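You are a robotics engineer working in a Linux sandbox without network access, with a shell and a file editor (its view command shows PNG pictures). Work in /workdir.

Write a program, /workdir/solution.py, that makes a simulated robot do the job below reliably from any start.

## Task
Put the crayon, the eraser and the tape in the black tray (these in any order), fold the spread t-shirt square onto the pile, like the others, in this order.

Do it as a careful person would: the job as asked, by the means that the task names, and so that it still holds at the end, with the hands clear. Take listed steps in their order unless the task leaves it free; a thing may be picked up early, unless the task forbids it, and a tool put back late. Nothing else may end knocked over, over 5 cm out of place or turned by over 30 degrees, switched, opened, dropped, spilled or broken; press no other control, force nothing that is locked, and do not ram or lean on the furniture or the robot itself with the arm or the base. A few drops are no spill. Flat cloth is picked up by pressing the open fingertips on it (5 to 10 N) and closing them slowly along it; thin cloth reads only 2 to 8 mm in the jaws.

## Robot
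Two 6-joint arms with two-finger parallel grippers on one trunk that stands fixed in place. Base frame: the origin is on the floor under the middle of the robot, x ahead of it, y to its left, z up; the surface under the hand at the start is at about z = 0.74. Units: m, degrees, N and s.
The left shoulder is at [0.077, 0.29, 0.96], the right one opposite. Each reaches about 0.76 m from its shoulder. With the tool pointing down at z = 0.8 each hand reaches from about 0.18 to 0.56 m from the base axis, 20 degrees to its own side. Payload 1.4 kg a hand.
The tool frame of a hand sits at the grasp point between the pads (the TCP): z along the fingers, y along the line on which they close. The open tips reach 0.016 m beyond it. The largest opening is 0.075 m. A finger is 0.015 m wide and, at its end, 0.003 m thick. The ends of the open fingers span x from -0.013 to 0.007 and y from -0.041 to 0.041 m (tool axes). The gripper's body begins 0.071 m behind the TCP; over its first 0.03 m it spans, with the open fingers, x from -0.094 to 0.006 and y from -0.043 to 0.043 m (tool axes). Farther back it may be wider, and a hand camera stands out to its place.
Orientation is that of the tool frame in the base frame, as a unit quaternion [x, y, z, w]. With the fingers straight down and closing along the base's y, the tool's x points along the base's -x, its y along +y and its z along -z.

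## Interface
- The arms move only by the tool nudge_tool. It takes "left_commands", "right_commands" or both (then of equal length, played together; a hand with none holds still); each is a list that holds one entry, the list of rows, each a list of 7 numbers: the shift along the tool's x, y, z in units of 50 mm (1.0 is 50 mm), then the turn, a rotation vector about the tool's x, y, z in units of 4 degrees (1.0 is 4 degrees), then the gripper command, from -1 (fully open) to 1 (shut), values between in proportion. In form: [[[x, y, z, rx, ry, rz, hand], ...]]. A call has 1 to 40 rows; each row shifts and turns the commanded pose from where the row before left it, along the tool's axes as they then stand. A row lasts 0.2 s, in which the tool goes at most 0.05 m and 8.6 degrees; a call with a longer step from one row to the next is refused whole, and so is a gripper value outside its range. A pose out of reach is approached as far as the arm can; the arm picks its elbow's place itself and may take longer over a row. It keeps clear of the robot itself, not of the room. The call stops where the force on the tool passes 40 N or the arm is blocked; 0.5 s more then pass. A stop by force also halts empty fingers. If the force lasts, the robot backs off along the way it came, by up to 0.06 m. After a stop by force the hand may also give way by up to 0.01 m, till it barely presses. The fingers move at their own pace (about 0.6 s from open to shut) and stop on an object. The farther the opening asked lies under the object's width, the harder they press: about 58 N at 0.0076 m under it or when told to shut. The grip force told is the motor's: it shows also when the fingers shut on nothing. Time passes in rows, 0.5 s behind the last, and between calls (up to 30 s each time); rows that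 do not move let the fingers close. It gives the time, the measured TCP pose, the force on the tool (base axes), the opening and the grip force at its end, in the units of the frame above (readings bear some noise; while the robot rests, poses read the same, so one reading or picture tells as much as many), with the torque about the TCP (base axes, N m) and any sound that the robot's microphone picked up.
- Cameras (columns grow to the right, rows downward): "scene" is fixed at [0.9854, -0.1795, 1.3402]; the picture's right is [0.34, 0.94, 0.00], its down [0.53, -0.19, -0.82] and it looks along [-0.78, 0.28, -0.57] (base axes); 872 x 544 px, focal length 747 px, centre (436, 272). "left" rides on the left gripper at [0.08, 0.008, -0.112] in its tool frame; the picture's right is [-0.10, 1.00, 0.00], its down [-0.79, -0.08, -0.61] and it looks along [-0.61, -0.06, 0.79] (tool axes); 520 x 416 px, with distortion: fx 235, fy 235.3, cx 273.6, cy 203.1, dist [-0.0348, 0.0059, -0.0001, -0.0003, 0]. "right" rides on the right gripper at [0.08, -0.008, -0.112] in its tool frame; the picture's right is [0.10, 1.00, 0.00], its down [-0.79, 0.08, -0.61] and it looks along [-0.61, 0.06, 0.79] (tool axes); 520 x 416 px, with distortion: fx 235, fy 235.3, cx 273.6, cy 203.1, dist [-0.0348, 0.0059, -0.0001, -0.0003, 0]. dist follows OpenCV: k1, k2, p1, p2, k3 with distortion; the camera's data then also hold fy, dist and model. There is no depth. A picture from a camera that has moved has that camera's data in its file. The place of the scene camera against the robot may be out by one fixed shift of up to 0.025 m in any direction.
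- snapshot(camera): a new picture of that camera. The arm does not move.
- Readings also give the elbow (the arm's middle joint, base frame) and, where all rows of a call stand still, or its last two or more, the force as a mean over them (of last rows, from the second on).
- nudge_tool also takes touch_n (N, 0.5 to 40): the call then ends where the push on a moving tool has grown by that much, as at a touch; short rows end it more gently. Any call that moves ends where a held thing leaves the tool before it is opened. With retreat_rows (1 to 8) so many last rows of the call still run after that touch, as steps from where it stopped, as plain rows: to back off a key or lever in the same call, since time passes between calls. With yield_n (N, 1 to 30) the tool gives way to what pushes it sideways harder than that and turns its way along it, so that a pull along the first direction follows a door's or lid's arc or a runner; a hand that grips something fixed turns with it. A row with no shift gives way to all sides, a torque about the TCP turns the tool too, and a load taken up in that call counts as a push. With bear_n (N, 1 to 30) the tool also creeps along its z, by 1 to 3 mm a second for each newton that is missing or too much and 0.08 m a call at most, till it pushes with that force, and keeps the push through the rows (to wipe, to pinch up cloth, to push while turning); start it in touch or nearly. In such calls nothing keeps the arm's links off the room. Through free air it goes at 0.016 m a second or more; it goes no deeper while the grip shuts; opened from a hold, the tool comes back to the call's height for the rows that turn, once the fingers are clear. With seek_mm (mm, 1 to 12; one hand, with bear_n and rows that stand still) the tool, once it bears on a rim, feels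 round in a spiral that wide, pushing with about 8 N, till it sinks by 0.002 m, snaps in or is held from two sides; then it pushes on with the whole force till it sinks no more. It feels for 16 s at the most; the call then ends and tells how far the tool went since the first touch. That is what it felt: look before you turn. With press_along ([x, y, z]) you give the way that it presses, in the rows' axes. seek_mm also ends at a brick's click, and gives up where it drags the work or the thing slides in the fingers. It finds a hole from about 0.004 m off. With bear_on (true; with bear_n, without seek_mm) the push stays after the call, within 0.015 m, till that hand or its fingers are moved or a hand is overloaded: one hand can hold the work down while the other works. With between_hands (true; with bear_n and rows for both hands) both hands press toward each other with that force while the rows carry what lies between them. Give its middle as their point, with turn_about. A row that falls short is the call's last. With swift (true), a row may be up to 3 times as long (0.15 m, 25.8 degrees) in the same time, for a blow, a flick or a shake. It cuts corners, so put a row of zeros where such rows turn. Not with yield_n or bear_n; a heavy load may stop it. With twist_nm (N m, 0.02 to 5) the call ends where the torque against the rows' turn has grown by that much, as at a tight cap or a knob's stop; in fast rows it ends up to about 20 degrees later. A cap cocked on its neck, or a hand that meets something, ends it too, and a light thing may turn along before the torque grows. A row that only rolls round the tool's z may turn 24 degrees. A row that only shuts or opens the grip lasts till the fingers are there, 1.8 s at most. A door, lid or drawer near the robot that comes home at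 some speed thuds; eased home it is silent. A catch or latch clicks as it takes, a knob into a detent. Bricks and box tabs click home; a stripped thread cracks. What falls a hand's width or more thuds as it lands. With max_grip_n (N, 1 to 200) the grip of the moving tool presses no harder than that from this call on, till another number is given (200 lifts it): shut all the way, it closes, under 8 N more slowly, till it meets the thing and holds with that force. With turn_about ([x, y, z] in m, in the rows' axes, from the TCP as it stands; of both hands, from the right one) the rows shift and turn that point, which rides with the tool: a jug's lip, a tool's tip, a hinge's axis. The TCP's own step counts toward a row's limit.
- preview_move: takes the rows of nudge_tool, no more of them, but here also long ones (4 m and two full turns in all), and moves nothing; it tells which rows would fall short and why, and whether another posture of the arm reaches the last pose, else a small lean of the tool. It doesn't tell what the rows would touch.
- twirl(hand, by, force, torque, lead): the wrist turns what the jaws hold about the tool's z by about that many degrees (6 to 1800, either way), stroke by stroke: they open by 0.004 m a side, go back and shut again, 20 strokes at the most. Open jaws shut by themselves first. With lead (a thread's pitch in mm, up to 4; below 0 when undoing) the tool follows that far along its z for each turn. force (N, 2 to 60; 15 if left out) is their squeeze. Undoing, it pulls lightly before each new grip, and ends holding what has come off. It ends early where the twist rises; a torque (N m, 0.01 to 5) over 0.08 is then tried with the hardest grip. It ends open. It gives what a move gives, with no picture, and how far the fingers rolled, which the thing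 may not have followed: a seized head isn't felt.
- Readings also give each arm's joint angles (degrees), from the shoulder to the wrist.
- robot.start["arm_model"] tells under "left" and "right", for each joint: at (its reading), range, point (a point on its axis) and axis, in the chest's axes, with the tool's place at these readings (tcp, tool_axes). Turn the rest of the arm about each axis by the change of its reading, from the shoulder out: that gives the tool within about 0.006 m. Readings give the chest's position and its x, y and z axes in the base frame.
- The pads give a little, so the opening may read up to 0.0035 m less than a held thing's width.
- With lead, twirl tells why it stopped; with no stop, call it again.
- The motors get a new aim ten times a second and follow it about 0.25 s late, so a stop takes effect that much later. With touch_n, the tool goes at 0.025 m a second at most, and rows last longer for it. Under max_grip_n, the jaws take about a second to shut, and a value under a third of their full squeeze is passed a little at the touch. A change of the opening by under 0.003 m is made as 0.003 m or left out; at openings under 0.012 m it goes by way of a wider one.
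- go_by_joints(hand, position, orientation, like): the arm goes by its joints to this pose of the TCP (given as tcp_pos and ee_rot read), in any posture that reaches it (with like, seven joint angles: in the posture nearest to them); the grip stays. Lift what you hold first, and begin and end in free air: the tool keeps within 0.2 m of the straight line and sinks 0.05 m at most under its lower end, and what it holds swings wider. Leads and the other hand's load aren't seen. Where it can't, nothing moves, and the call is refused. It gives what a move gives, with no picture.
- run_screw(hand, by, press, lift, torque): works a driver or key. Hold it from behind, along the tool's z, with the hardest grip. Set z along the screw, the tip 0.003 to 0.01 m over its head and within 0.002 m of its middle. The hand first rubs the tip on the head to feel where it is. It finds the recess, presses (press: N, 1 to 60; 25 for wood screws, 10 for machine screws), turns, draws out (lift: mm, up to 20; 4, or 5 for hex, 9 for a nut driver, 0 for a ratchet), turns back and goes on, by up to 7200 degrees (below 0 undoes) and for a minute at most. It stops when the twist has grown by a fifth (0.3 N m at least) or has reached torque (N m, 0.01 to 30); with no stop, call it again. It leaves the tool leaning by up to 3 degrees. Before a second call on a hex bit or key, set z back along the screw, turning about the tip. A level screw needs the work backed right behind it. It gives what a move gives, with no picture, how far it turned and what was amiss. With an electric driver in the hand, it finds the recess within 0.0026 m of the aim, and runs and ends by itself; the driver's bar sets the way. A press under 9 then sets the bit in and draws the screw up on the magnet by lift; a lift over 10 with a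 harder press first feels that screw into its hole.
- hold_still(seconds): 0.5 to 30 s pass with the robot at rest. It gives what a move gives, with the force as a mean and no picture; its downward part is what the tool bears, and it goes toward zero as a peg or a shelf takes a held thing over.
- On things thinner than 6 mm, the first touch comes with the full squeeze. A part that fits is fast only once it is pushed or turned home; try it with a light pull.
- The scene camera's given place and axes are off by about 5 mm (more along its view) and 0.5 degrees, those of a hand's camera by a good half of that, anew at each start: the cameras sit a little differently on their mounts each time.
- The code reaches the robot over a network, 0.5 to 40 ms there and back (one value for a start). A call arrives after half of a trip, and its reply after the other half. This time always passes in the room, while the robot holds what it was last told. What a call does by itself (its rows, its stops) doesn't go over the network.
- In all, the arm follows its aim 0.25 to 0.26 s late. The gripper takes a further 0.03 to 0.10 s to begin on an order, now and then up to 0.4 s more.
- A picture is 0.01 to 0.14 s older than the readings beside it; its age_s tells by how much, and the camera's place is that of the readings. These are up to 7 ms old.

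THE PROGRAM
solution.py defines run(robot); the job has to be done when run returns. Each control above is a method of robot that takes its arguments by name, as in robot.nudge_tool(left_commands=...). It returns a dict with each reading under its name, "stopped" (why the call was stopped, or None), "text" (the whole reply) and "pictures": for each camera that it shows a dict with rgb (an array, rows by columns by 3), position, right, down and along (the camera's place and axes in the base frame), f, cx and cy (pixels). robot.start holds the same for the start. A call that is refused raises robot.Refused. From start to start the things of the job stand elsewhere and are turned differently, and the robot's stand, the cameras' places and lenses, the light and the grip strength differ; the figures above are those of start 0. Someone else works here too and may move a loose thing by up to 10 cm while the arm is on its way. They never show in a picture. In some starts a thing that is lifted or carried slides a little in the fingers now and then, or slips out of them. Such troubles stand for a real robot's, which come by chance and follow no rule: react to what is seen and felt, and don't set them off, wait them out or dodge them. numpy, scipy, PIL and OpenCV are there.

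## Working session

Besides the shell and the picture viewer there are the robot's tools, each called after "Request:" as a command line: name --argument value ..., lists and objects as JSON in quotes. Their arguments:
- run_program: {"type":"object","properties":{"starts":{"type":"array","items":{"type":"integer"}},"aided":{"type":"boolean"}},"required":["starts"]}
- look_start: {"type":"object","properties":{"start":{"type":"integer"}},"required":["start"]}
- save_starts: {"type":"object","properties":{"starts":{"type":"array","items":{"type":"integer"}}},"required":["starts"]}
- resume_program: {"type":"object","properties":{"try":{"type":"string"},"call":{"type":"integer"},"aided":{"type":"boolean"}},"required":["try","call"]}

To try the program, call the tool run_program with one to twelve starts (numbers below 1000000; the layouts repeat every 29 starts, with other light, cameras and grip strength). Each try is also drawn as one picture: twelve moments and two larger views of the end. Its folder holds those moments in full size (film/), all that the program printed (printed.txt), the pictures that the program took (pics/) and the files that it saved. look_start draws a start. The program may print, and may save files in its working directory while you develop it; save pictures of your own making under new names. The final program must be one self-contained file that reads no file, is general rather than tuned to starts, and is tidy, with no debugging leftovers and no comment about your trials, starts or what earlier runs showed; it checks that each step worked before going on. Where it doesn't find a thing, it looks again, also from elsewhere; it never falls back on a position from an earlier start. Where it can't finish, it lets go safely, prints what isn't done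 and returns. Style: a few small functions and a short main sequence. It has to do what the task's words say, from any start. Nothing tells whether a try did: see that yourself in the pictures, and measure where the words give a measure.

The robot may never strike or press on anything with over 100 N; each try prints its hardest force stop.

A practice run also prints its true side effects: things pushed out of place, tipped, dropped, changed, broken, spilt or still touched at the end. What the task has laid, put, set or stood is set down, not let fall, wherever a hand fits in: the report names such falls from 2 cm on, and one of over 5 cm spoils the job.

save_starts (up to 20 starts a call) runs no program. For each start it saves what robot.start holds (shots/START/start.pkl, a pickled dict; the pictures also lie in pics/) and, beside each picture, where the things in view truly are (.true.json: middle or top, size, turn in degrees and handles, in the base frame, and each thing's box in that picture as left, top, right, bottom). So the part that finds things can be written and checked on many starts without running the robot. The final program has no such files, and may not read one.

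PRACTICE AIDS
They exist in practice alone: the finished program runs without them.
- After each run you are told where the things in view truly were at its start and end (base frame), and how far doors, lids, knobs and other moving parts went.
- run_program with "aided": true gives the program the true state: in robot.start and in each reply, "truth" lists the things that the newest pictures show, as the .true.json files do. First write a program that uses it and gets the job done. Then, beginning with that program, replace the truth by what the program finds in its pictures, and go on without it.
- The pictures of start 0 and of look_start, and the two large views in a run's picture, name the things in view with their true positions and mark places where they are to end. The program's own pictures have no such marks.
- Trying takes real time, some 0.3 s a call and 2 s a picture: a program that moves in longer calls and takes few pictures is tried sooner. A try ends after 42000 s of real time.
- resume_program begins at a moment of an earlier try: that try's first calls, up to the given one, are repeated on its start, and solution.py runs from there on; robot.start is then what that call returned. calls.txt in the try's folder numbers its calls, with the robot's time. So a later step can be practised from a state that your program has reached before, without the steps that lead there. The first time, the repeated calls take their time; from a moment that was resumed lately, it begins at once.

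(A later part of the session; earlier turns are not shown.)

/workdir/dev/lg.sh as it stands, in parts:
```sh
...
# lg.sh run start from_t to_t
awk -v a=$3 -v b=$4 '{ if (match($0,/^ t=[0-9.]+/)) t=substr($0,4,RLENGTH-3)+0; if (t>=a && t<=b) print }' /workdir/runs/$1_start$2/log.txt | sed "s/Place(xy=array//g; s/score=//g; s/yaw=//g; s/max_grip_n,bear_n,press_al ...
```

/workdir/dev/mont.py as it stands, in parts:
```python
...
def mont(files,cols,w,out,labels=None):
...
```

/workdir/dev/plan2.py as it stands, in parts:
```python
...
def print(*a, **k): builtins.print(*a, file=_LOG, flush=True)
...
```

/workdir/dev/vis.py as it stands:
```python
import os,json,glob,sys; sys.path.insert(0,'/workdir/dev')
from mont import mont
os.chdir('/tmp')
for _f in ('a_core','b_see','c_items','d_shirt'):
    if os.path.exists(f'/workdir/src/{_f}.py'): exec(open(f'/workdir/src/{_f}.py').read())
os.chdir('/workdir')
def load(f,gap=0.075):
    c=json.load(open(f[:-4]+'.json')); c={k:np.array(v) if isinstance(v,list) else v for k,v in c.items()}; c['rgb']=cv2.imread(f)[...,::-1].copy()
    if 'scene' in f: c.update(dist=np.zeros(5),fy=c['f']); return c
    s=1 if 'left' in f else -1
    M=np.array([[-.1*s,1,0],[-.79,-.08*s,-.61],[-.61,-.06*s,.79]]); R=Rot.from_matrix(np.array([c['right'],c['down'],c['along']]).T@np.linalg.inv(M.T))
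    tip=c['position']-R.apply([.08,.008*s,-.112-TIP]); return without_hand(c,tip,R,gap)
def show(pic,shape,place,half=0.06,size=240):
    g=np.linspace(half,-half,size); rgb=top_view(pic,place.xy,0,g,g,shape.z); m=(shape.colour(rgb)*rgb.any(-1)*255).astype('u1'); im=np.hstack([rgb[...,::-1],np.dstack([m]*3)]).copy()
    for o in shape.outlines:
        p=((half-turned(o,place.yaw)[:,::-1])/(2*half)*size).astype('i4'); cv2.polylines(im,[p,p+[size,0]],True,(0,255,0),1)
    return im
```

View /workdir/dev/m1.png

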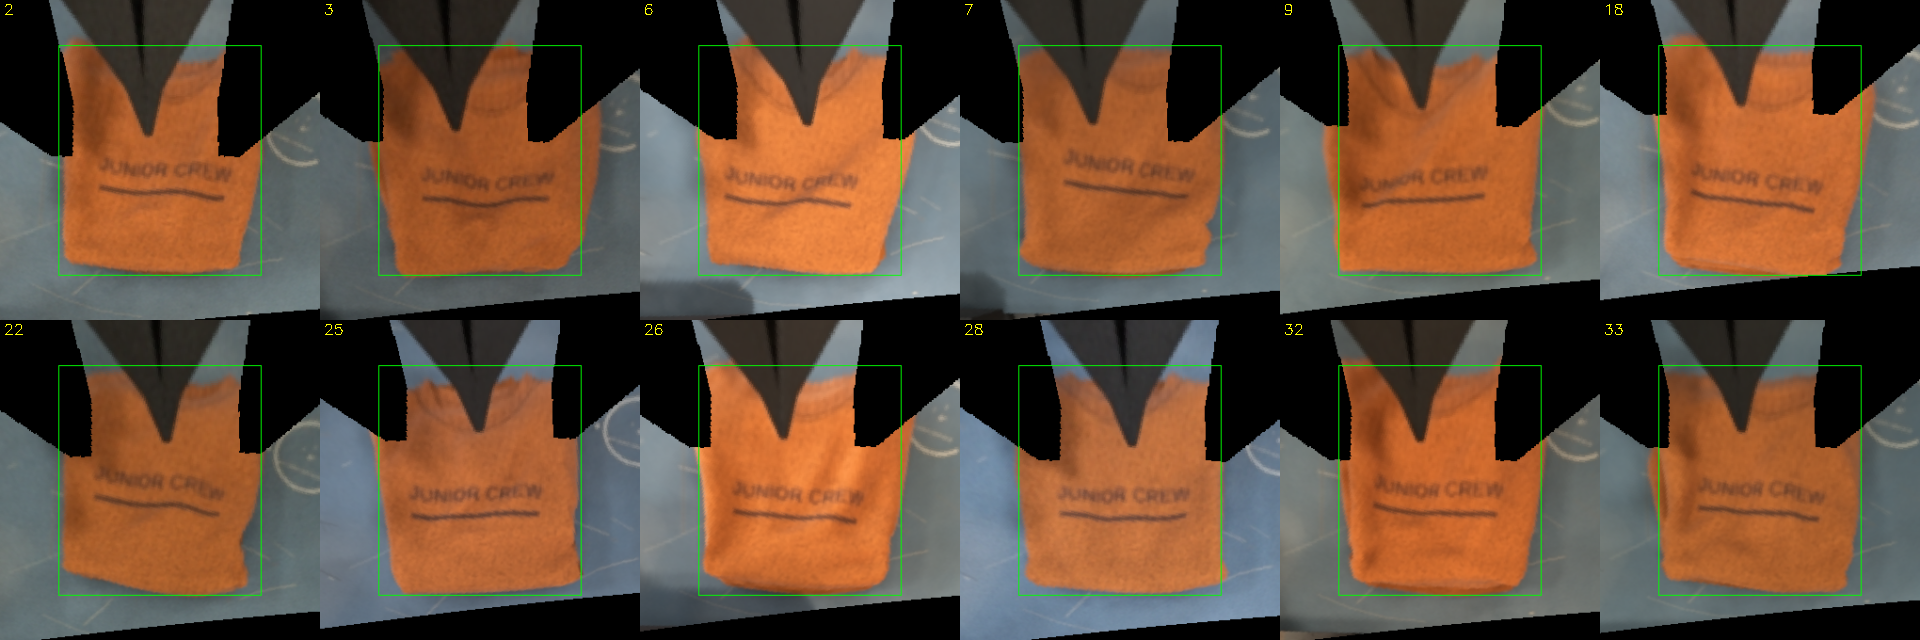

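```bash
cd /workdir; cat > dev/far.py <<'E'
import re,ast,sys,glob,numpy as np
for run in sys.argv[1:]:
  for d in sorted(glob.glob(f'/workdir/runs/{run}_start*'),key=lambda d:int(d.split('start')[1])):
    tips={};P={};far=[];dr=None;edges=[];S={}
    for l in open(d+'/log.txt'):
        m=re.match(r" t=\S+ (\w) n=(\d+) tip=\[(.*?)\]",l)
        if m: tips[m[1]]=np.array(m[3].split(),float)
        if l.startswith('far edge'):
            q=re.findall(r"xy=array\(\[(.*?)\]\), yaw=(.*?), score=(.*?)\)",l); far.append([np.r_[np.array(a.split(','),float),float(b),float(c)] for a,b,c in q])
        m=re.match(r"   TRUTH (\w+) pile (\[.*\]) (.*)",l)
        if m and m[1] not in P: P[m[1]]=np.r_[ast.literal_eval(m[2])[:2],float(m[3])+90]
        if 'TRUTH drape' in l: dr=dict(tips)
        m=re.match(r"   TRUTH (\w+) shirt (.*)",l)
        if m: S[m[1]]=ast.literal_eval(m[2])
    if 'laid' not in P or 'pushed' not in P: print(d[-2:],list(P)); continue
    C=np.array(S['laid']['corners']); C=C[np.argsort(C[:,0])]; h=(dr['l']+dr['r'])/2; p=P['pushed']
    print('%2s'%d.split('start')[1],'true',p,'est',((far[0][0][:2]-p[:2])*1000).round(),'yaw %.0f'%far[0][0][2],'far',[round((f[1][0]-p[0])*1000) for f in far],'sc %.2f'%far[-1][1][3],'hand',((h-np.r_[p[:2],.74])*1000).round(),'near',((C[:2,:2].mean(0)-p[:2])*1000).round(),'neck',((S['laid']['neck'][:2]-p[:2])*1000).round(),'moved',((P['laid']-p)*[1000,1000,1]).round())
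E
python3 dev/far.py 020; python3 dev/strip.py 020 | cut -c1-220
```

```text
 2 true [ 0.371 -0.303  5.   ] est [ 8. -5.] yaw 1 far [115] sc 0.88 hand [-106.   -8.   66.] near [-118.  -16.] neck [108. -15.] moved [0. 0. 0.]
 3 true [ 0.384 -0.302  1.   ] est [ 1. -8.] yaw 1 far [116] sc 0.86 hand [-105.  -11.   68.] near [-107.   -7.] neck [119. -24.] moved [30.  4. -2.]
 6 true [ 0.333 -0.311 -1.   ] est [-8.  3.] yaw 1 far [111] sc 0.86 hand [-106.   -2.   72.] near [-119.   11.] neck [104.   3.] moved [0. 0. 0.]
 7 true [ 0.33  -0.302  0.   ] est [ 9. -9.] yaw 1 far [118] sc 0.87 hand [-101.  -13.   69.] near [-111.   -4.] neck [116. -34.] moved [0. 0. 0.]
 9 true [ 0.45  -0.313  0.   ] est [-15.   5.] yaw 3 far [106, 108] sc 0.90 hand [-111.   -1.   73.] near [-122.   -8.] neck [101.   5.] moved [0. 0. 0.]
18 true [ 0.43 -0.3  -1.  ] est [-5. -7.] yaw 1 far [113] sc 0.86 hand [-108.  -11.   70.] near [-103.   -2.] neck [113. -27.] moved [0. 0. 0.]
22 true [ 0.388 -0.311  4.   ] est [-3.  1.] yaw 1 far [110] sc 0.88 hand [-112.   -3.   75.] near [-117.   -6.] neck [104. -24.] moved [0. 0. 0.]
25 true [  0.405  -0.324 -11.   ] est [-32.  18.] yaw -4 far [110, 113] sc 0.83 hand [-114.   24.   73.] near [-133.   22.] neck [ 87. -21.] moved [0. 0. 0.]
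26 true [ 0.327 -0.302  2.   ] est [ 1. -7.] yaw 1 far [114] sc 0.89 hand [-100.  -12.   68.] near [-104.   -1.] neck [110. -13.] moved [0. 0. 0.]
28 true [ 0.389 -0.316 -1.   ] est [-8.  9.] yaw 1 far [112] sc 0.86 hand [-110.    8.   67.] near [-128.   -5.] neck [91.  1.] moved [0. 0. 0.]
32 true [ 0.381 -0.299  1.   ] est [  6. -10.] yaw 1 far [118] sc 0.85 hand [-103.  -14.   69.] near [-111.    0.] neck [114. -10.] moved [0. 0. 0.]
33 true [ 0.392 -0.31  -1.   ] est [-20.  -0.] yaw 2 far [106, 108] sc 0.90 hand [-111.   -4.   68.] near [-122.   -5.] neck [103. -18.] moved [-5. -2.  6.]
2 98/-96=192 95/-95=187 90/-93=181 87/-93=178 92/-95=184
3 99/-95=192 96/-98=192 93/-99=190 92/-102=192 92/-105=195
6 87/-99=184 84/-99=181 80/-101=178 75/-101=174 77/-101=175
7 93/-102=193 90/-107=195 83/-107=187 78/-105=181 80/-101=178
9 102/-96=196 107/-104=208 102/-111=211 99/-111=208 102/-113=213
18 95/-96=189 93/-101=192 92/-102=192 92/-30=120 92/-92=181
22 123/-90=211 117/-89=204 113/-87=198 108/-86=192 0/0=-3
25 84/-113=195 81/-116=195 74/-116=187 71/-116=184 72/-111=181
26 75/-104=177 77/-110=184 74/-114=186 74/-116=187 75/-119=192
28 108/-93=199 107/-95=199 108/-90=196 107/-87=192 110/-86=193
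32 96/-96=190 89/-104=190 81/-105=184 80/-111=189 6/-116=120
33 89/-107=193 89/-117=204 83/-119=199 78/-117=193 75/-119=192
```

```bash
cd /workdir; cat > dev/skew.py <<'E'
import re,ast,sys,glob,numpy as np
ang=lambda v:np.degrees(np.arctan2(v[1],v[0]))
rows=[]
for run in sys.argv[1:]:
  for d in sorted(glob.glob(f'/workdir/runs/{run}_start*'),key=lambda d:int(d.split('start')[1])):
    tips={};pin={};dr=[];S={}
    for l in open(d+'/log.txt'):
        m=re.match(r" t=\S+ (\w) n=(\d+) tip=\[(.*?)\]",l)
        if m:
            tips[m[1]]=np.array(m[3].split(),float)
            if 'bear_n' in l and 'pushed' in S: pin[m[1]]=tips[m[1]]
        m=re.match(r"   TRUTH (\w+) shirt (.*)",l)
        if m:
            S[m[1]]=ast.literal_eval(m[2])
            if m[1]=='drape': dr.append((dict(tips),S['drape']))
    if 'laid' not in S or 'pushed' not in S or len(pin)<2: continue
    C=np.array(S['pushed']['corners'])[:,:2]; C=C[np.argsort(C[:,0])]; n=np.array(S['pushed']['neck'][:2]); a=C[:2].mean(0); b=C[2:].mean(0)
    ax=(n-a)/np.linalg.norm(n-a); lat=np.array([-ax[1],ax[0]]); pl,pr=pin['l'][:2],pin['r'][:2]
    skew=ang(pl-pr)-90-ang(ax)
    out='%s/%2s strip yaw %5.1f neck-farmid %3.0f len %3.0f | pinch skew %5.1f from neck %3.0f lat %3.0f span %3.0f |'%(run,d.split('start')[1],ang(ax),(n-b)@lat*1000,np.linalg.norm(n-a)*1000,skew,(n-(pl+pr)/2)@ax*1000,((pl+pr)/2-a)@lat*1000,np.linalg.norm(pl-pr)*1000)
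    ys=[]
    for t,s in dr[:3]+[(dr[-1][0],S['laid'])]:
        h=(t['l']+t['r'])/2; e=(t['l']-t['r']); ys.append((np.array(s['neck'])-h)[:2]@e[:2]/np.linalg.norm(e[:2])*1000); 
    t=dr[1][0]; out+=' neck lat '+' '.join('%4.0f'%y for y in ys)+' dz hang %.0f'%((t['l'][2]-t['r'][2])*1000)
    t=dr[-1][0]; out+=' hands yaw %.1f'%(ang(t['l']-t['r'])-90)
    print(out); rows.append([skew,((pl+pr)/2-a)@lat*1000,(dr[1][0]['l'][2]-dr[1][0]['r'][2])*1000,ys[1],ys[-1]])
R=np.array(rows); print(np.corrcoef(R.T).round(2)); print(R.mean(0).round(1),R.std(0).round(1))
E
python3 dev/skew.py 020 019 018
```

```text
020/ 2 strip yaw  -4.9 neck-farmid   1 len 468 | pinch skew   2.4 from neck 234 lat   5 span 107 | neck lat   -7   -0   -8  -12 dz hang 6 hands yaw 1.4
020/ 3 strip yaw  -8.6 neck-farmid   4 len 472 | pinch skew   8.7 from neck 227 lat  -3 span 109 | neck lat  -12  -25  -13  -17 dz hang 2 hands yaw 1.0
020/ 6 strip yaw  -5.3 neck-farmid   1 len 472 | pinch skew  -5.1 from neck 226 lat  -9 span  88 | neck lat    5   -8    8   -2 dz hang 3 hands yaw 2.0
020/ 7 strip yaw  -7.3 neck-farmid   2 len 474 | pinch skew   1.4 from neck 238 lat  -9 span 102 | neck lat   -8  -21  -16  -23 dz hang 1 hands yaw 0.7
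020/ 9 strip yaw  -3.0 neck-farmid  10 len 473 | pinch skew  -0.8 from neck 233 lat -11 span 110 | neck lat  -10  -10   -3   -3 dz hang 8 hands yaw 2.6
020/18 strip yaw  -5.4 neck-farmid   1 len 466 | pinch skew  -0.6 from neck 226 lat  -8 span  93 | neck lat  -12  -16   -0  -16 dz hang 8 hands yaw -0.2
020/22 strip yaw   2.6 neck-farmid  -1 len 469 | pinch skew  -5.3 from neck 243 lat  -8 span 102 | neck lat  -24  -32  -14  -22 dz hang 8 hands yaw 0.2
020/25 strip yaw  -5.1 neck-farmid   6 len 474 | pinch skew  -0.1 from neck 232 lat -13 span 102 | neck lat  -19  -41  -23  -27 dz hang 10 hands yaw -4.9
020/26 strip yaw  -7.0 neck-farmid   4 len 470 | pinch skew   0.5 from neck 224 lat  -7 span 101 | neck lat   -0  -14    8   -3 dz hang -2 hands yaw 0.6
020/28 strip yaw  -5.6 neck-farmid  -5 len 475 | pinch skew   0.3 from neck 235 lat   2 span 110 | neck lat  -18  -17  -16  -13 dz hang 5 hands yaw 1.7
020/32 strip yaw  -6.7 neck-farmid  15 len 475 | pinch skew   1.3 from neck 234 lat -17 span  96 | neck lat   -3  -10   10    3 dz hang 1 hands yaw 0.2
020/33 strip yaw  -5.7 neck-farmid  13 len 470 | pinch skew   2.9 from neck 225 lat  -8 span 115 | neck lat  -25  -33   -9  -19 dz hang 8 hands yaw 1.3
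019/ 3 strip yaw  -7.0 neck-farmid   0 len 468 | pinch skew   5.9 from neck 234 lat   7 span 141 | neck lat  -20  -38  -25  -25 dz hang 4 hands yaw 0.4
019/ 6 strip yaw  -6.3 neck-farmid -11 len 470 | pinch skew  -5.2 from neck 235 lat -17 span 150 | neck lat   11    2   42   44 dz hang -1 hands yaw -1.9
019/ 7 strip yaw  -6.4 neck-farmid -23 len 471 | pinch skew  -1.7 from neck 232 lat  -6 span 159 | neck lat   46   43   41   41 dz hang 6 hands yaw -1.0
019/23 strip yaw  -6.7 neck-farmid -10 len 468 | pinch skew   1.1 from neck 232 lat   2 span 120 | neck lat    6    2    2    3 dz hang 6 hands yaw -2.3
019/25 strip yaw  -4.0 neck-farmid   6 len 468 | pinch skew  -4.6 from neck 240 lat  -2 span 114 | neck lat  -12  -23   -5   -6 dz hang 9 hands yaw -3.7
019/26 strip yaw  -7.0 neck-farmid  -8 len 473 | pinch skew  -0.4 from neck 234 lat  -2 span 111 | neck lat   -6  -13    5    8 dz hang 7 hands yaw -4.1
019/28 strip yaw  -5.0 neck-farmid -16 len 466 | pinch skew  -3.0 from neck 235 lat  -4 span  75 | neck lat   -8   -5   -2   -1 dz hang 7 hands yaw -1.7
019/32 strip yaw  -6.9 neck-farmid  -1 len 470 | pinch skew   0.9 from neck 227 lat   0 span  93 | neck lat    5   -1   16   16 dz hang 4 hands yaw -1.3
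019/33 strip yaw  -3.1 neck-farmid  10 len 472 | pinch skew  -3.1 from neck 227 lat  -6 span  92 | neck lat   20    8   25   26 dz hang 6 hands yaw -2.0
018/30 strip yaw  -5.0 neck-farmid   1 len 472 | pinch skew  -1.7 from neck 240 lat   0 span 143 | neck lat   -3    3    8    8 dz hang 6 hands yaw -2.2
018/31 strip yaw  -5.4 neck-farmid  -1 len 467 | pinch skew  -3.5 from neck 239 lat   4 span 141 | neck lat   -5   -3   -1   -1 dz hang 4 hands yaw 1.1
018/32 strip yaw  -9.2 neck-farmid -22 len 471 | pinch skew   3.0 from neck 229 lat   2 span 144 | neck lat  -15  -26  -11  -10 dz hang 1 hands yaw -2.4
018/36 strip yaw  -8.1 neck-farmid -20 len 470 | pinch skew   2.4 from neck 221 lat  -2 span 124 | neck lat  -22  -22   -6   -6 dz hang 3 hands yaw -2.4
018/37 strip yaw  -6.6 neck-farmid  -9 len 472 | pinch skew   2.5 from neck 244 lat  -3 span 132 | neck lat   -1   14   -3   -2 dz hang 11 hands yaw 0.8
018/41 strip yaw   3.6 neck-farmid   3 len 465 | pinch skew  -0.8 from neck 235 lat  -3 span 140 | neck lat  -12  -26  -19  -19 dz hang -1 hands yaw -10.9
018/44 strip yaw  -9.3 neck-farmid  -1 len 470 | pinch skew   9.8 from neck 219 lat   0 span 137 | neck lat   -3  -17    2    2 dz hang -1 hands yaw -1.3
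018/45 strip yaw  -6.3 neck-farmid -24 len 473 | pinch skew   3.0 from neck 235 lat -10 span 120 | neck lat  -27  -31  -26  -26 dz hang 5 hands yaw 0.6
018/56 strip yaw  -6.0 neck-farmid  -1 len 471 | pinch skew  -0.9 from neck 241 lat -11 span 141 | neck lat    7   11    3    4 dz hang 5 hands yaw 0.5
018/57 strip yaw  -3.9 neck-farmid   1 len 474 | pinch skew  -1.3 from neck 237 lat  -1 span 142 | neck lat    6   -1    2    1 dz hang 0 hands yaw 0.0
[[ 1.    0.32 -0.23 -0.31 -0.35]
 [ 0.32  1.    0.01  0.01 -0.14]
 [-0.23  0.01  1.    0.05 -0.16]
 [-0.31  0.01  0.05  1.    0.81]
 [-0.35 -0.14 -0.16  0.81  1.  ]]
[  0.3  -4.5   4.5 -11.3  -3.3] [ 3.6  5.9  3.4 17.4 17.2]
```

```bash
cd /workdir; awk '/TRUTH pushed pile/{f=1} f' runs/020_start3/log.txt | sed "s/Place(xy=array//g; s/score=//g; s/yaw=//g; s/max_grip_n,bear_n,press_along/B/; s/ w=[0-9]*//; s/'own_corners.*'neck'/neck/; s/  */ /g" | sed -E 's/([0-9]\.[0-9]{4})[0-9]+/\1/g' | cut -c1-170 | head -42; echo; grep -B6 -A6 "NOTE.*[Ff]orce" runs/020_start7/log.txt | sed "s/Place(xy=array//g; s/score=//g; s/yaw=//g; s/ w=[0-9]*//; s/  */ /g" | sed -E 's/([0-9]\.[0-9]{4})[0-9]+/\1/g' | cut -c1-200; ls runs/020_start3/pics | grep scene.png
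```

```text
 TRUTH pushed pile [0.384, -0.302, 0.771] -89.0
 t=178.7 r n=5 tip=[ 0.4914 -0.33 0.8102] err=[-0.8 -1.5 -0.8] F=[-0.9, 0.6, 1.0] op=0.075 gf=0.0 
far edge ([ 0.3849, -0.3104]), 1.0, 0.8134) ([ 0.5003, -0.2885]), 1.0, 0.8590)
 t=183.2 l n=15 tip=[0.4416 0.0359 0.8044] err=[ 0.1 -3.7 4.4] F=[0.7, -0.3, 2.1] op=0.075 gf=0.0 
 t=183.2 r n=15 tip=[ 0.4254 -0.1055 0.7989] err=[-0.7 -0.9 -1.1] F=[0.0, -0.1, 1.7] op=0.075 gf=0.1 
edge left [0.4444 0.0669] ([0.4244, 0.0629]), -6.0494, 0.8474)
edge right [ 0.4233 -0.1319] ([ 0.4633, -0.1319]), -6.0494, 0.9192)
 t=186.8 l n=5 tip=[0.4425 0.0199 0.7515] err=[ 2.4 -6.3 8.5] F=[-4.5, 4.0, 15.3] op=0.0598 gf=0.0 
 t=189.9 l n=5 tip=[0.4452 0.0171 0.7529] err=[ 2.7 -2.7 1.4] F=[-1.9, 1.7, 8.6] op=0.006 gf=37.4 B
 t=191.5 r n=5 tip=[ 0.4269 -0.0883 0.7522] err=[-0.5 4.8 9.2] F=[-2.9, -4.2, 18.6] op=0.0596 gf=0.0 
 t=195.3 r n=5 tip=[ 0.4315 -0.0866 0.7511] err=[ 4.6 1.7 -1.1] F=[2.0, 0.1, 9.2] op=0.0032 gf=35.9 B
 t=196.4 r n=1 tip=[ 0.4197 -0.0849 0.7546] err=[-11.8 1.7 3.5] F=[-3.1, -1.4, 15.4] op=0.0697 gf=0.1 
 t=197.7 r n=4 tip=[ 0.4306 -0.0932 0.7503] err=[ 3.2 -0.2 7.3] F=[-5.0, -4.7, 29.5] op=0.0695 gf=0.1 
 t=201.8 r n=5 tip=[ 0.4411 -0.0933 0.75 ] err=[10.5 -0. -0.3] F=[2.4, 1.1, 11.6] op=0.0035 gf=36.7 B
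 t=202.9 r n=1 tip=[ 0.4239 -0.0932 0.7541] err=[-17.2 0.1 4.1] F=[-4.5, -0.9, 20.0] op=0.0743 gf=0.0 
 t=204.2 r n=4 tip=[ 0.4297 -0.0929 0.7481] err=[2.3 0.1 5.1] F=[-8.7, -4.5, 30.4] op=0.0738 gf=0.1 
 t=208.2 r n=5 tip=[ 0.4454 -0.092 0.7498] err=[15.7 0.9 1.6] F=[2.5, -0.3, 13.0] op=0.0048 gf=35.0 B
 t=210.8 l n=10 tip=[0.4365 0.0333 1.0468] err=[-3.9 4.1 -9.2] F=[-1.4, -0.2, -2.6] op=0.0057 gf=36.1 
 t=210.8 r n=10 tip=[ 0.4199 -0.1026 1.0428] err=[ -7.2 -6.6 -13.2] F=[1.8, 2.3, -0.5] op=0.0046 gf=34.9 
 TRUTH drape shirt {'corners': [[0.458, -0.17, 0.872], [0.487, 0.051, 0.842], [0.396, 0.081, 0.839], [0.359, -0.117, 0.834]], 'neck': [0.452, -0.05, 0.819], 'top_z': 1.05
 t=213.3 l n=10 tip=[ 0.5014 -0.2421 1.059 ] err=[-1.1 3.3 3. ] F=[-6.1, 9.2, -2.9] op=0.0055 gf=34.7 
 t=213.3 r n=10 tip=[ 0.5034 -0.3739 1.0568] err=[-1.3 -2.6 0.8] F=[-3.8, 3.4, -1.1] op=0.0046 gf=32.9 
 TRUTH drape shirt {'corners': [[0.58, -0.437, 0.873], [0.571, -0.21, 0.855], [0.479, -0.207, 0.842], [0.473, -0.406, 0.846]], 'neck': [0.552, -0.332, 0.839], 'top_z': 1.
 t=217.1 l n=16 tip=[ 0.2814 -0.2483 0.8103] err=[3.9 1. 9.3] F=[-0.3, 1.6, 3.5] op=0.0055 gf=35.0 
 t=217.1 r n=16 tip=[ 0.281 -0.3782 0.806 ] err=[ 1.3 -3.1 5. ] F=[0.3, 2.6, 1.6] op=0.0046 gf=33.4 
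 TRUTH drape shirt {'corners': [[0.295, -0.404, 0.799], [0.481, -0.435, 0.774], [0.489, -0.187, 0.802], [0.282, -0.216, 0.792]], 'neck': [0.505, -0.327, 0.783], 'top_z': 
 t=217.8 l n=1 tip=[ 0.2775 -0.2498 0.8106] err=[-0. -0.5 0.3] F=[-0.2, 2.8, 1.9] op=0.0055 gf=34.3 
 t=217.8 r n=1 tip=[ 0.2796 -0.3754 0.8054] err=[-0.2 -0.2 -0.5] F=[1.2, -2.0, -1.0] op=0.0046 gf=33.7 
 TRUTH drape shirt {'corners': [[0.292, -0.402, 0.798], [0.516, -0.385, 0.784], [0.485, -0.186, 0.802], [0.279, -0.217, 0.792]], 'neck': [0.502, -0.326, 0.783], 'top_z': 
 t=218.7 l n=1 tip=[ 0.2759 -0.2488 0.8095] err=[-1.6 0.5 -0.8] F=[-1.3, 4.1, 1.6] op=0.0306 gf=0.1 
 t=218.7 r n=1 tip=[ 0.2792 -0.3754 0.8051] err=[-0.5 -0.2 -0.8] F=[0.2, 0.3, -0.4] op=0.0306 gf=0.1 
 t=219.8 l n=3 tip=[ 0.2579 -0.2228 0.8595] err=[-3.2 0. -5.8] F=[1.5, -5.1, -2.1] op=0.0306 gf=0.0 
 t=219.8 r n=3 tip=[ 0.2593 -0.3896 0.8662] err=[-0.7 0.9 -1. ] F=[1.4, -0.4, -2.1] op=0.0306 gf=0.1 
 t=223.2 l n=14 tip=[0.2284 0.0773 0.9483] err=[ 2.4 2.3 -1.7] F=[-2.9, 1.0, -1.8] op=0.075 gf=0.1 
 t=226.0 r n=11 tip=[ 0.3333 -0.3085 0.9686] err=[-0.4 1.8 -1.4] F=[-3.8, 0.3, -1.3] op=0.0 gf=12.8 
neat [0.2579 0.2348] 0.8724
 TRUTH laid shirt {'corners': [[0.279, -0.399, 0.799], [0.48, -0.435, 0.774], [0.486, -0.185, 0.799], [0.274, -0.218, 0.792]], 'neck': [0.503, -0.326, 0.783], 'top_z': 0.
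 TRUTH laid pile [0.414, -0.298, 0.771] -91.0
 t=229.9 r n=12 tip=[ 0.3883 -0.1556 0.8487] err=[-2.6 0.2 -2.3] F=[1.3, 1.4, 1.2] op=0.075 gf=0.0 
home in pile ([ 0.3936, -0.3102]), 1.0, 0.8134) ([ 0.3996, -0.2902]), 8.0, 0.8395)
 t=232.6 r n=5 tip=[ 0.3857 -0.1364 0.7825] err=[-3.1 -0.2 -2.5] F=[-0.2, -0.4, 1.9] op=0.075 gf=0.1 
 t=235.0 r n=6 tip=[ 0.3863 -0.1365 0.749 ] err=[-2.6 -0.4 14. ] F=[0.5, 1.6, 1.3] op=0.075 gf=0.1 touch_n

 t=45.4 l n=1 tip=[0.3044 0.1557 0.7504] err=[ 0.4 -0.3 1.4] F=[-0.7, 0.4, 2.4] op=0.0226 gf=14.5 max_grip_n
 t=46.3 l n=2 tip=[0.3036 0.1558 0.7921] err=[-0.4 -0.2 -1.9] F=[-0.9, 1.0, -1.6] op=0.0223 gf=14.5 
 t=47.6 l n=4 tip=[0.4051 0.1855 0.7946] err=[-0.6 -0.7 0.6] F=[-3.5, 1.1, 0.3] op=0.0223 gf=14.1 
tray ([0.45 , 0.186]), 8.0, 0.8335)
 t=49.9 l n=3 tip=[0.4776 0.2079 0.7937] err=[ 0.4 -0.1 -0.3] F=[-6.4, 2.1, -0.3] op=0.0223 gf=14.2 
 t=52.4 l n=5 tip=[0.477 0.2088 0.7549] err=[-0.2 0.8 5.9] F=[0.1, -0.3, 0.9] op=0.0223 gf=14.0 touch_n
 NOTE stopped in row 5 (left hand): the force on the tool changed by as much as was asked; the commanded pose now lies on the row's line, as far along as the tool got
 t=53.1 l n=1 tip=[0.4764 0.2075 0.7535] err=[-0.8 -0.5 4.5] F=[-1.3, 0.3, 7.7] op=0.0223 gf=13.4 touch_n
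 t=53.8 l n=1 tip=[0.4764 0.2075 0.7535] err=[-0.8 -0.5 4.5] F=[-1.2, 1.5, 7.9] op=0.0223 gf=14.1 touch_n
 t=54.8 l n=1 tip=[0.4759 0.2078 0.7497] err=[-1.3 -0.2 0.7] F=[-2.5, 0.5, 1.1] op=0.0323 gf=0.1 
 t=56.1 l n=4 tip=[0.4762 0.2081 0.8067] err=[-1. 0.1 -2.3] F=[0.4, 0.8, -1.5] op=0.0323 gf=0.0 
 t=57.4 l n=4 tip=[0.4379 0.1916 0.957 ] err=[-0.6 -2.4 -2.7] F=[6.1, -1.4, 1.4] op=0.075 gf=0.0 
search tray [0.45 0.194] ([0.45 , 0.192]), 8.0, 0.8367)
--
 TRUTH strip shirt {'corners': [[0.65, -0.154, 0.747], [0.669, 0.029, 0.754], [0.211, 0.099, 0.75], [0.179, -0.1, 0.742]], 'neck': [0.665, -0.061, 0.742], 'top_z': 0.763, 'own_corners': [[0.198, 0.036
 TRUTH strip pile [0.332, -0.536, 0.771] -89.0
 t=137.9 r n=12 tip=[ 0.347 -0.6925 0.8335] err=[ 3. -2. 2.5] F=[-2.6, 6.7, -0.7] op=0.0745 gf=0.0 
home in pile ([ 0.344, -0.554]), 0.0, 0.8296) ([ 0.332, -0.558]), 1.0, 0.8328)
 t=140.4 r n=4 tip=[ 0.3359 -0.6948 0.7888] err=[ 1.5 -0.3 3.8] F=[-1.0, -0.1, 2.2] op=0.0745 gf=0.1 
 t=143.0 r n=6 tip=[ 0.3376 -0.6948 0.7519] err=[ 3.2 -0.3 16.9] F=[0.4, -0.8, 0.1] op=0.0745 gf=0.1 touch_n
 NOTE stopped in row 6 (right hand): the force on the tool changed by as much as was asked; the commanded pose now lies on the row's line, as far along as the tool got
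 t=144.0 r n=2 tip=[ 0.3376 -0.6947 0.7519] err=[ 3.2 -0.3 16.9] F=[0.7, -1.3, 0.9] op=0.0745 gf=0.1 touch_n
 NOTE stopped in row 2 (right hand): the force on the tool changed by as much as was asked; the commanded pose now lies on the row's line, as far along as the tool got
 t=148.4 r n=19 tip=[ 0.3351 -0.44 0.753 ] err=[-2.9 -3. -2. ] F=[-1.9, 1.5, 0.0] op=0.0745 gf=0.1 
 t=149.3 r n=2 tip=[ 0.3344 -0.4399 0.8222] err=[-3.6 -2.9 -2.8] F=[0.4, -0.2, -1.4] op=0.0745 gf=0.1 
 t=150.0 r n=1 tip=[ 0.3424 -0.4476 0.8334] err=[ 1.4 -0.6 2.4] F=[-2.3, 2.3, 0.9] op=0.0745 gf=0.0 
home in pile ([ 0.3411, -0.3105]), 0, 0) ([ 0.3391, -0.3145]), 1.0, 0.8192)
 TRUTH pushed shirt {'corners': [[0.65, -0.154, 0.747], [0.669, 0.029, 0.754], [0.211, 0.099, 0.75], [0.179, -0.1, 0.742]], 'neck': [0.665, -0.061, 0.742], 'top_z': 0.763, 'own_corners': [[0.198, 0.03
 TRUTH pushed pile [0.33, -0.302, 0.771] -90.0
--
 TRUTH laid shirt {'corners': [[0.435, -0.424, 0.779], [0.439, -0.207, 0.787], [0.219, -0.212, 0.792], [0.219, -0.4, 0.803]], 'neck': [0.446, -0.336, 0.783], 'top_z': 0.824, 'own_corners': [[0.416, -0
 TRUTH laid pile [0.33, -0.302, 0.771] -90.0
 t=199.3 r n=12 tip=[ 0.3412 -0.1601 0.8495] err=[ 1.6 -4.1 -1.5] F=[-2.5, -0.5, 0.5] op=0.0749 gf=0.1 
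home in pile ([ 0.3423, -0.3105]), 1.0, 0.8192) ([ 0.3323, -0.2925]), -1.0, 0.7989)
 t=202.0 r n=5 tip=[ 0.3376 -0.1418 0.7841] err=[ 2.6 -3.8 -0.9] F=[-0.3, 0.5, 2.1] op=0.0749 gf=0.0 
 t=204.7 r n=6 tip=[ 0.3383 -0.143 0.7431] err=[ 3.3 -5. 8.1] F=[-1.1, 1.1, 2.3] op=0.0749 gf=0.1 touch_n
 NOTE stopped in row 6 (right hand): the force on the tool changed by as much as was asked; the commanded pose now lies on the row's line, as far along as the tool got
 t=205.7 r n=2 tip=[ 0.3383 -0.1431 0.7435] err=[ 3.3 -5.1 8.5] F=[-2.4, -1.0, 1.6] op=0.0749 gf=0.1 touch_n
 NOTE stopped in row 2 (right hand): the force on the tool changed by as much as was asked; the commanded pose now lies on the row's line, as far along as the tool got
 t=210.0 r n=20 tip=[ 0.3297 -0.3768 0.7475] err=[ 3.7 51.7 -4.9] F=[0.5, 1.5, 7.5] op=0.0748 gf=0.1 
 NOTE stops so far: 1, the hardest at 43 N | stopped in row 20 (right hand): the force on the tool passed its limit at 43 N (the readings are from after the stop); the commanded pose is now the measur
 t=211.0 r n=2 tip=[ 0.3289 -0.3807 0.8132] err=[-0.8 -3.9 -4.4] F=[1.3, -1.1, -2.4] op=0.0749 gf=0.1 
 NOTE stops so far: 1, the hardest at 43 N
 t=212.2 r n=3 tip=[ 0.337 -0.3504 0.8494] err=[ 1.4 1.4 -1.6] F=[-1.2, -0.5, -2.3] op=0.0749 gf=0.1 
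 NOTE stops so far: 1, the hardest at 43 N
home in pile ([ 0.3357, -0.5063]), 0, 0) ([ 0.3417, -0.4903]), 1.0, 0.8480)
 t=215.1 r n=6 tip=[ 0.3413 -0.3312 0.7854] err=[ 2.4 -0.4 0.4] F=[0.0, -0.8, 2.2] op=0.0749 gf=0.0 
 NOTE stops so far: 1, the hardest at 43 N
 t=217.6 r n=6 tip=[ 0.3401 -0.3332 0.7464] err=[ 1.2 -2.4 11.4] F=[0.9, 1.6, 1.0] op=0.0749 gf=0.1 touch_n
 NOTE stops so far: 1, the hardest at 43 N | stopped in row 6 (right hand): the force on the tool changed by as much as was asked; the commanded pose now lies on the row's line, as far along as the to
 t=218.6 r n=2 tip=[ 0.3398 -0.3337 0.7463] err=[ 0.9 -2.9 11.3] F=[-0.7, 1.8, 1.3] op=0.0748 gf=0.1 touch_n
 NOTE stops so far: 1, the hardest at 43 N | stopped in row 2 (right hand): the force on the tool changed by as much as was asked; the commanded pose now lies on the row's line, as far along as the to
 t=221.3 r n=11 tip=[ 0.3263 -0.4272 0.7518] err=[ 0.3 1.3 -3.2] F=[1.4, -0.9, -1.0] op=0.0749 gf=0.0 
 NOTE stops so far: 1, the hardest at 43 N
 t=222.2 r n=2 tip=[ 0.3257 -0.4279 0.8233] err=[-0.3 0.6 -1.7] F=[0.2, 0.2, -2.6] op=0.0749 gf=0.0 
 NOTE stops so far: 1, the hardest at 43 N
 t=222.9 r n=1 tip=[ 0.3316 -0.4025 0.8499] err=[-0.6 -0.2 -1.1] F=[-0.7, 0.1, -1.5] op=0.0749 gf=0.0 
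 NOTE stops so far: 1, the hardest at 43 N
000_scene.png
151_scene.png
168_scene.png
181_scene.png
204_scene.png
206_scene.png
208_scene.png
210_scene.png
217_scene.png
234_scene.png
```

```bash
cd /workdir; python3 - <<'E'
import pickle,cv2,sys,numpy as np
sys.path.insert(0,'dev'); from mont import mont
s=pickle.load(open('shots/0/start.pkl','rb'))
print([ (j['range']) for j in s['arm_model']['right']['joints']] if 'joints' in s['arm_model']['right'] else s['arm_model']['right'])
ims=[cv2.imread(f'runs/020_start3/pics/{n}_scene.png') for n in (181,204,206,208,217,234)]
mont(ims,3,640,'dev/m2.png',['181','204','206','208','217','234'])
E
```

```text
{'at': [21.98, 22.15, 0.0, 84.21, 73.47, 89.76, 21.75], 'range': [[-148.0, 173.0], [-88.0, 118.0], [0.0, 0.0], [2.0, 175.0], [-88.0, 88.0], [2.0, 178.0], [-118.0, 118.0]], 'point': [[0.06, -0.3, -0.0409], [0.0785, -0.2925, 0.0], [0.0785, -0.2925, 0.0], [0.1708, -0.2552, 0.2445], [0.4045, -0.1609, 0.2331], [0.4413, -0.1461, 0.1592], [0.4048, -0.1607, 0.1238]], 'axis': [[0.0, 0.0, 1.0], [-0.3743, 0.9273, 0.0], [0.0, 0.0, 0.0], [-0.3743, 0.9273, 0.0], [-0.3743, 0.9273, 0.0], [-0.9273, -0.3743, -0.003], [0.0012, 0.0049, -1.0]], 'slides': [False, False, False, False, False, False, False], 'tcp': [0.3609, -0.1602, -0.0073], 'tool_axes': [[-1.0, -0.0041, -0.0013], [-0.0041, 1.0, 0.0049], [0.0012, 0.0049, -1.0]]}
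```

View /workdir/dev/m2.png

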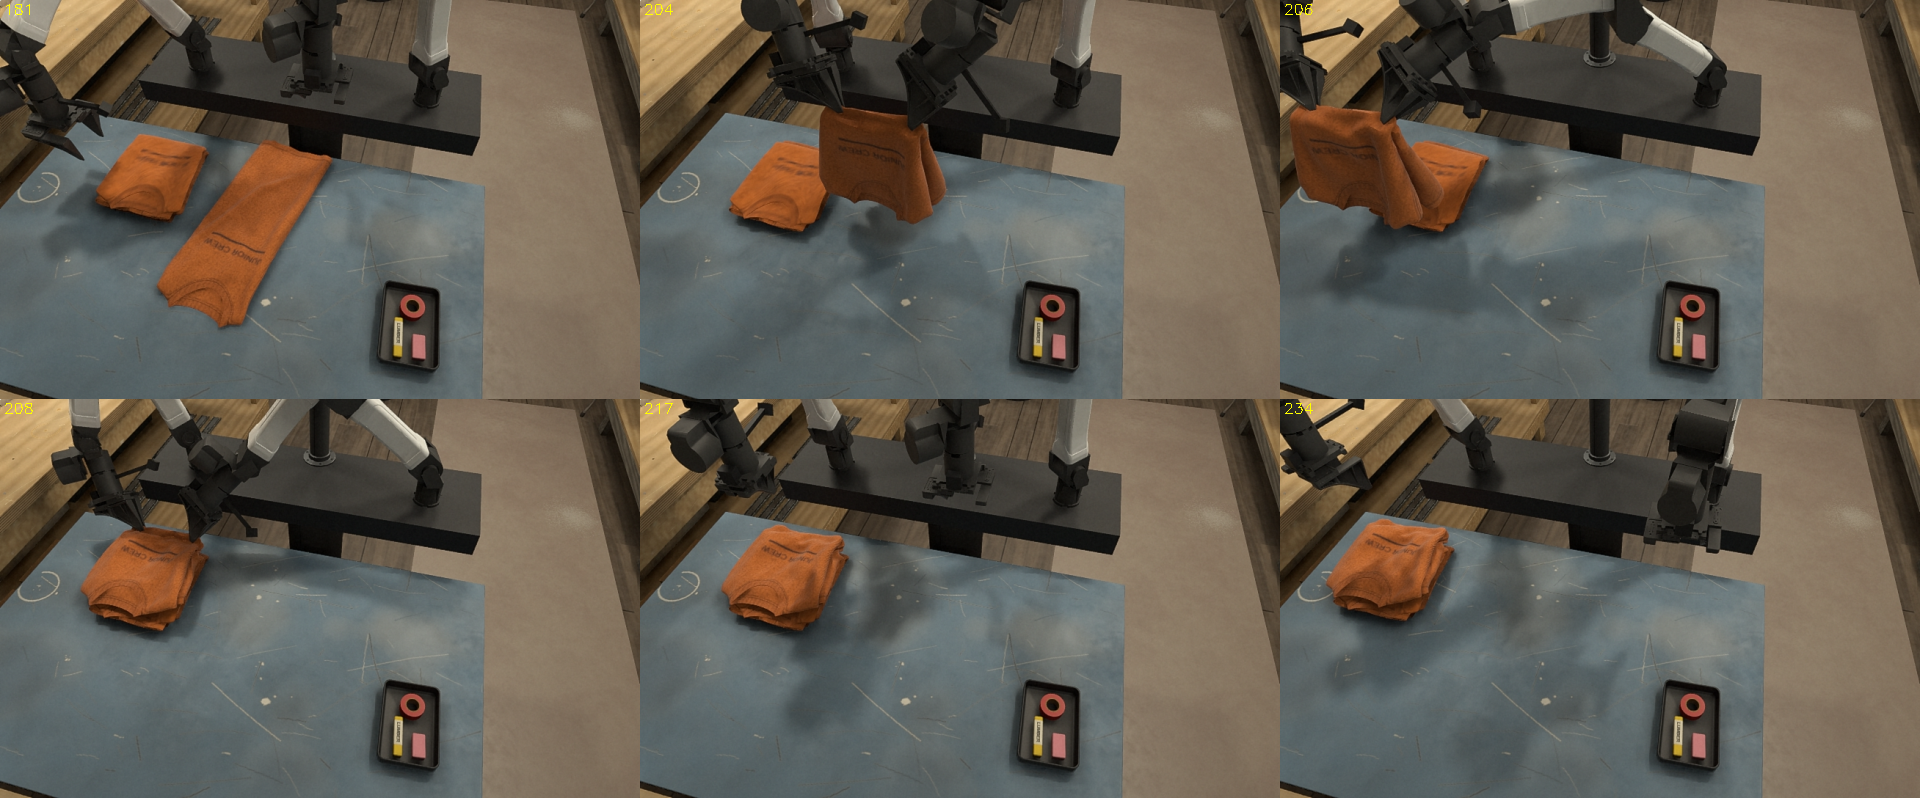

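```bash
cd /workdir; ls runs/020_start3/pics | grep png | awk -F_ '$1>=176 && $1<=206' | tr '\n' ' '; ls runs/020_start3/film; sed -n '178,204p' runs/020_start3/calls.txt | cut -c1-120
```

```text
180_right.png 181_scene.png 184_right.png 187_left.png 189_right.png 204_scene.png 206_scene.png 00_0s.png
01_23s.png
02_40s.png
03_62s.png
04_84s.png
05_101s.png
06_127s.png
07_146s.png
08_177s.png
09_211s.png
10_218s.png
11_248s.png
178 217.1 s nudge_tool
179 217.1 s snapshot
180 217.8 s nudge_tool
181 217.8 s snapshot
182 218.7 s nudge_tool
183 219.8 s nudge_tool
184 223.2 s nudge_tool
185 226.0 s nudge_tool
186 227.0 s hold_still
187 227.0 s snapshot
188 227.0 s snapshot
189 229.9 s nudge_tool
190 230.9 s hold_still
191 230.9 s snapshot
192 232.6 s nudge_tool
193 235.0 s nudge_tool
194 236.0 s nudge_tool
195 239.2 s nudge_tool
196 240.1 s nudge_tool
197 240.8 s nudge_tool
198 241.8 s hold_still
199 241.8 s snapshot
200 244.9 s nudge_tool
201 245.9 s hold_still
202 245.9 s snapshot
203 247.6 s nudge_tool
204 247.6 s snapshot
```

```bash
cd /workdir; python3 - <<'E'
import cv2,sys,numpy as np
sys.path.insert(0,'dev'); from mont import mont
n=['180_right','184_right','187_left','189_right']
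ims=[cv2.imread(f'runs/020_start3/pics/{k}.png') for k in n]
mont(ims,4,480,'dev/m2.png',n)
E
```

```text
(no output)
```

View /workdir/dev/m2.png

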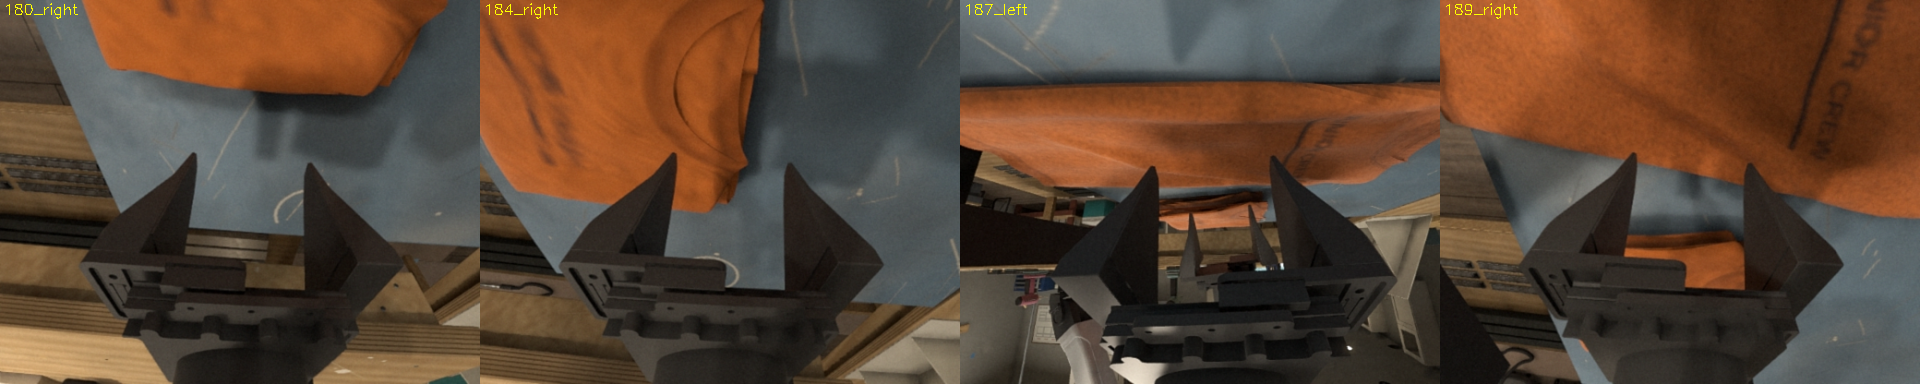

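```bash
cd /workdir; cat > dev/wp.py <<'E'
import re,ast,sys,glob,numpy as np
for run in sys.argv[1:]:
  for d in sorted(glob.glob(f'/workdir/runs/{run}_start*'),key=lambda d:int(d.split('start')[1])):
    P={};out={'l':[],'r':[]};prev={}
    for l in open(d+'/log.txt'):
        m=re.match(r"   TRUTH (\w+) pile (\[.*\]) (.*)",l)
        if m and m[1] not in P: P[m[1]]=np.r_[ast.literal_eval(m[2])[:2],float(m[3])+90]
        m=re.match(r" t=\S+ (\w) n=(\d+) tip=\[(.*?)\] err=\[(.*?)\] F=\[(.*?)\] op=(\S+)",l)
        if m:
            t=np.array(m[3].split(),float); e=np.array(m[4].split(),float); F=np.array(m[5].split(','),float)
            if 'bear_n' in l and 'pushed' in P:
                a=prev[m[1]]; out[m[1]].append('(x%+.0f y%.0f z%.0f F%.0f dx%+.0f op%.1f)'%((t[0]-P['pushed'][0])*1000,(t[1]-P['pushed'][1])*1000,(a[0][2]-.74)*1000,a[2][2],e[0],float(m[6])*1000))
            prev[m[1]]=(t,e,F)
    if 'laid' in P: print(d[-2:],'moved',((P['laid']-P['pushed'])*[1000,1000,1]).round(),'R',*out['r'],'L',*out['l'])
E
python3 dev/wp.py 020 019
```

```text
t2 moved [0. 0. 0.] R (x+68 y217 z10 F13 dx+4 op6.2) L (x+73 y324 z7 F9 dx+2 op5.9)
t3 moved [30.  4. -2.] R (x+47 y215 z12 F19 dx+5 op3.2) (x+57 y209 z10 F30 dx+10 op3.5) (x+61 y210 z8 F30 dx+16 op4.8) L (x+61 y319 z11 F15 dx+3 op6.0)
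t6 moved [0. 0. 0.] R (x+88 y241 z12 F11 dx+4 op4.3) L (x+104 y327 z15 F17 dx+2 op6.0)
t7 moved [0. 0. 0.] R (x+96 y220 z16 F19 dx+4 op2.2) (x+93 y212 z11 F27 dx+5 op5.9) L (x+103 y314 z12 F12 dx+4 op5.9)
t9 moved [0. 0. 0.] R (x+40 y216 z6 F6 dx+6 op5.6) L (x+48 y326 z12 F10 dx+3 op6.2)
18 moved [0. 0. 0.] R (x+56 y223 z10 F12 dx+3 op5.3) L (x+65 y315 z13 F16 dx+1 op4.9)
22 moved [0. 0. 0.] R (x+60 y191 z7 F7 dx-2 op5.3) L (x+64 y293 z15 F15 dx+2 op6.4)
25 moved [0. 0. 0.] R (x+29 y236 z5 F4 dx+7 op6.0) L (x+39 y338 z13 F10 dx+3 op6.0)
26 moved [0. 0. 0.] R (x+96 y222 z13 F16 dx+4 op2.0) (x+95 y215 z12 F26 dx+5 op4.8) L (x+106 y316 z14 F14 dx+3 op5.6)
28 moved [0. 0. 0.] R (x+43 y230 z7 F7 dx+5 op5.9) L (x+54 y339 z10 F15 dx+2 op5.8)
32 moved [0. 0. 0.] R (x+55 y208 z12 F13 dx+4 op5.3) L (x+64 y303 z13 F9 dx+4 op5.6)
33 moved [-5. -2.  6.] R (x+53 y225 z10 F11 dx+7 op3.0) (x+54 y218 z8 F21 dx+6 op6.5) L (x+60 y333 z11 F12 dx+3 op5.9)
t3 moved [0. 0. 0.] R (x+58 y199 z10 F16 dx+6 op4.8) L (x+61 y341 z10 F10 dx-5 op4.4)
t6 moved [0. 0. 1.] R (x+78 y211 z7 F6 dx+0 op3.9) (x+61 y197 z4 F22 dx-8 op1.9) (x+73 y200 z4 F12 dx-8 op2.2) L (x+103 y347 z14 F22 dx+6 op6.0)
t7 moved [0. 0. 1.] R (x+94 y185 z10 F16 dx+5 op3.5) (x+91 y182 z9 F23 dx+3 op3.9) (x+87 y178 z6 F30 dx+4 op3.3) L (x+110 y336 z10 F10 dx+1 op5.5)
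23 moved [0. 0. 0.] R (x+98 y206 z9 F12 dx+4 op5.5) L (x+110 y326 z8 F10 dx+1 op7.0)
25 moved [0. 0. 0.] R (x+35 y227 z2 F3 dx+1 op6.3) L (x+52 y340 z12 F12 dx+2 op6.9)
26 moved [0. 0. 0.] R (x+96 y214 z11 F19 dx+2 op5.6) L (x+110 y324 z12 F21 dx+2 op6.2)
28 moved [0. 0. 0.] R (x+40 y234 z6 F3 dx+0 op6.7) L (x+51 y308 z11 F12 dx+2 op6.3)
32 moved [-14.  51. -27.] R (x+68 y222 z11 F17 dx+6 op3.9) (x+65 y214 z11 F23 dx+2 op5.6) L (x+75 y307 z12 F15 dx+3 op7.3)
33 moved [0. 0. 0.] R (x+53 y231 z8 F10 dx+3 op5.7) L (x+63 y323 z11 F12 dx+4 op6.3)
```

```bash
cd /workdir; ls runs/019_start32/pics | grep png | tr '\n' ' '; python3 - <<'E'
import cv2,sys,glob,numpy as np
sys.path.insert(0,'dev'); from mont import mont
ims=[];lab=[]
for s in (32,33):
    f=sorted(glob.glob(f'runs/019_start{s}/pics/*left.png'))[-1]; n=int(f.split('/')[-1][:3])
    for g in (f,f'runs/019_start{s}/pics/{n+2:03d}_right.png'):
        ims.append(cv2.imread(g)); lab.append(g[5:])
mont(ims,4,480,'dev/m2.png',lab)
E
```

```text
000_left.png 000_right.png 000_scene.png 005_left.png 008_left.png 013_scene.png 016_right.png 031_right.png 032_scene.png 035_right.png 045_right.png 046_scene.png 049_left.png 052_right.png 064_left.png 066_right.png 069_scene.png 071_scene.png 073_scene.png 080_right.png 081_scene.png 084_right.png 088_right.png 097_right.png 101_right.png 103_scene.png [ WARN:0@0.034] global loadsave.cpp:275 findDecoder imread_('runs/019_start33/pics/061_right.png'): can't open/read file: check file path/integrity
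Traceback (most recent call last):
  File "<stdin>", line 8, in <module>
  File "/workdir/dev/mont.py", line 6, in mont
    h=int(im.shape[0]*w/im.shape[1]); im=cv2.resize(im,(w,h),interpolation=cv2.INTER_AREA if w<im.shape[1] else cv2.INTER_CUBIC)
          ^^^^^^^^
AttributeError: 'NoneType' object has no attribute 'shape'
```

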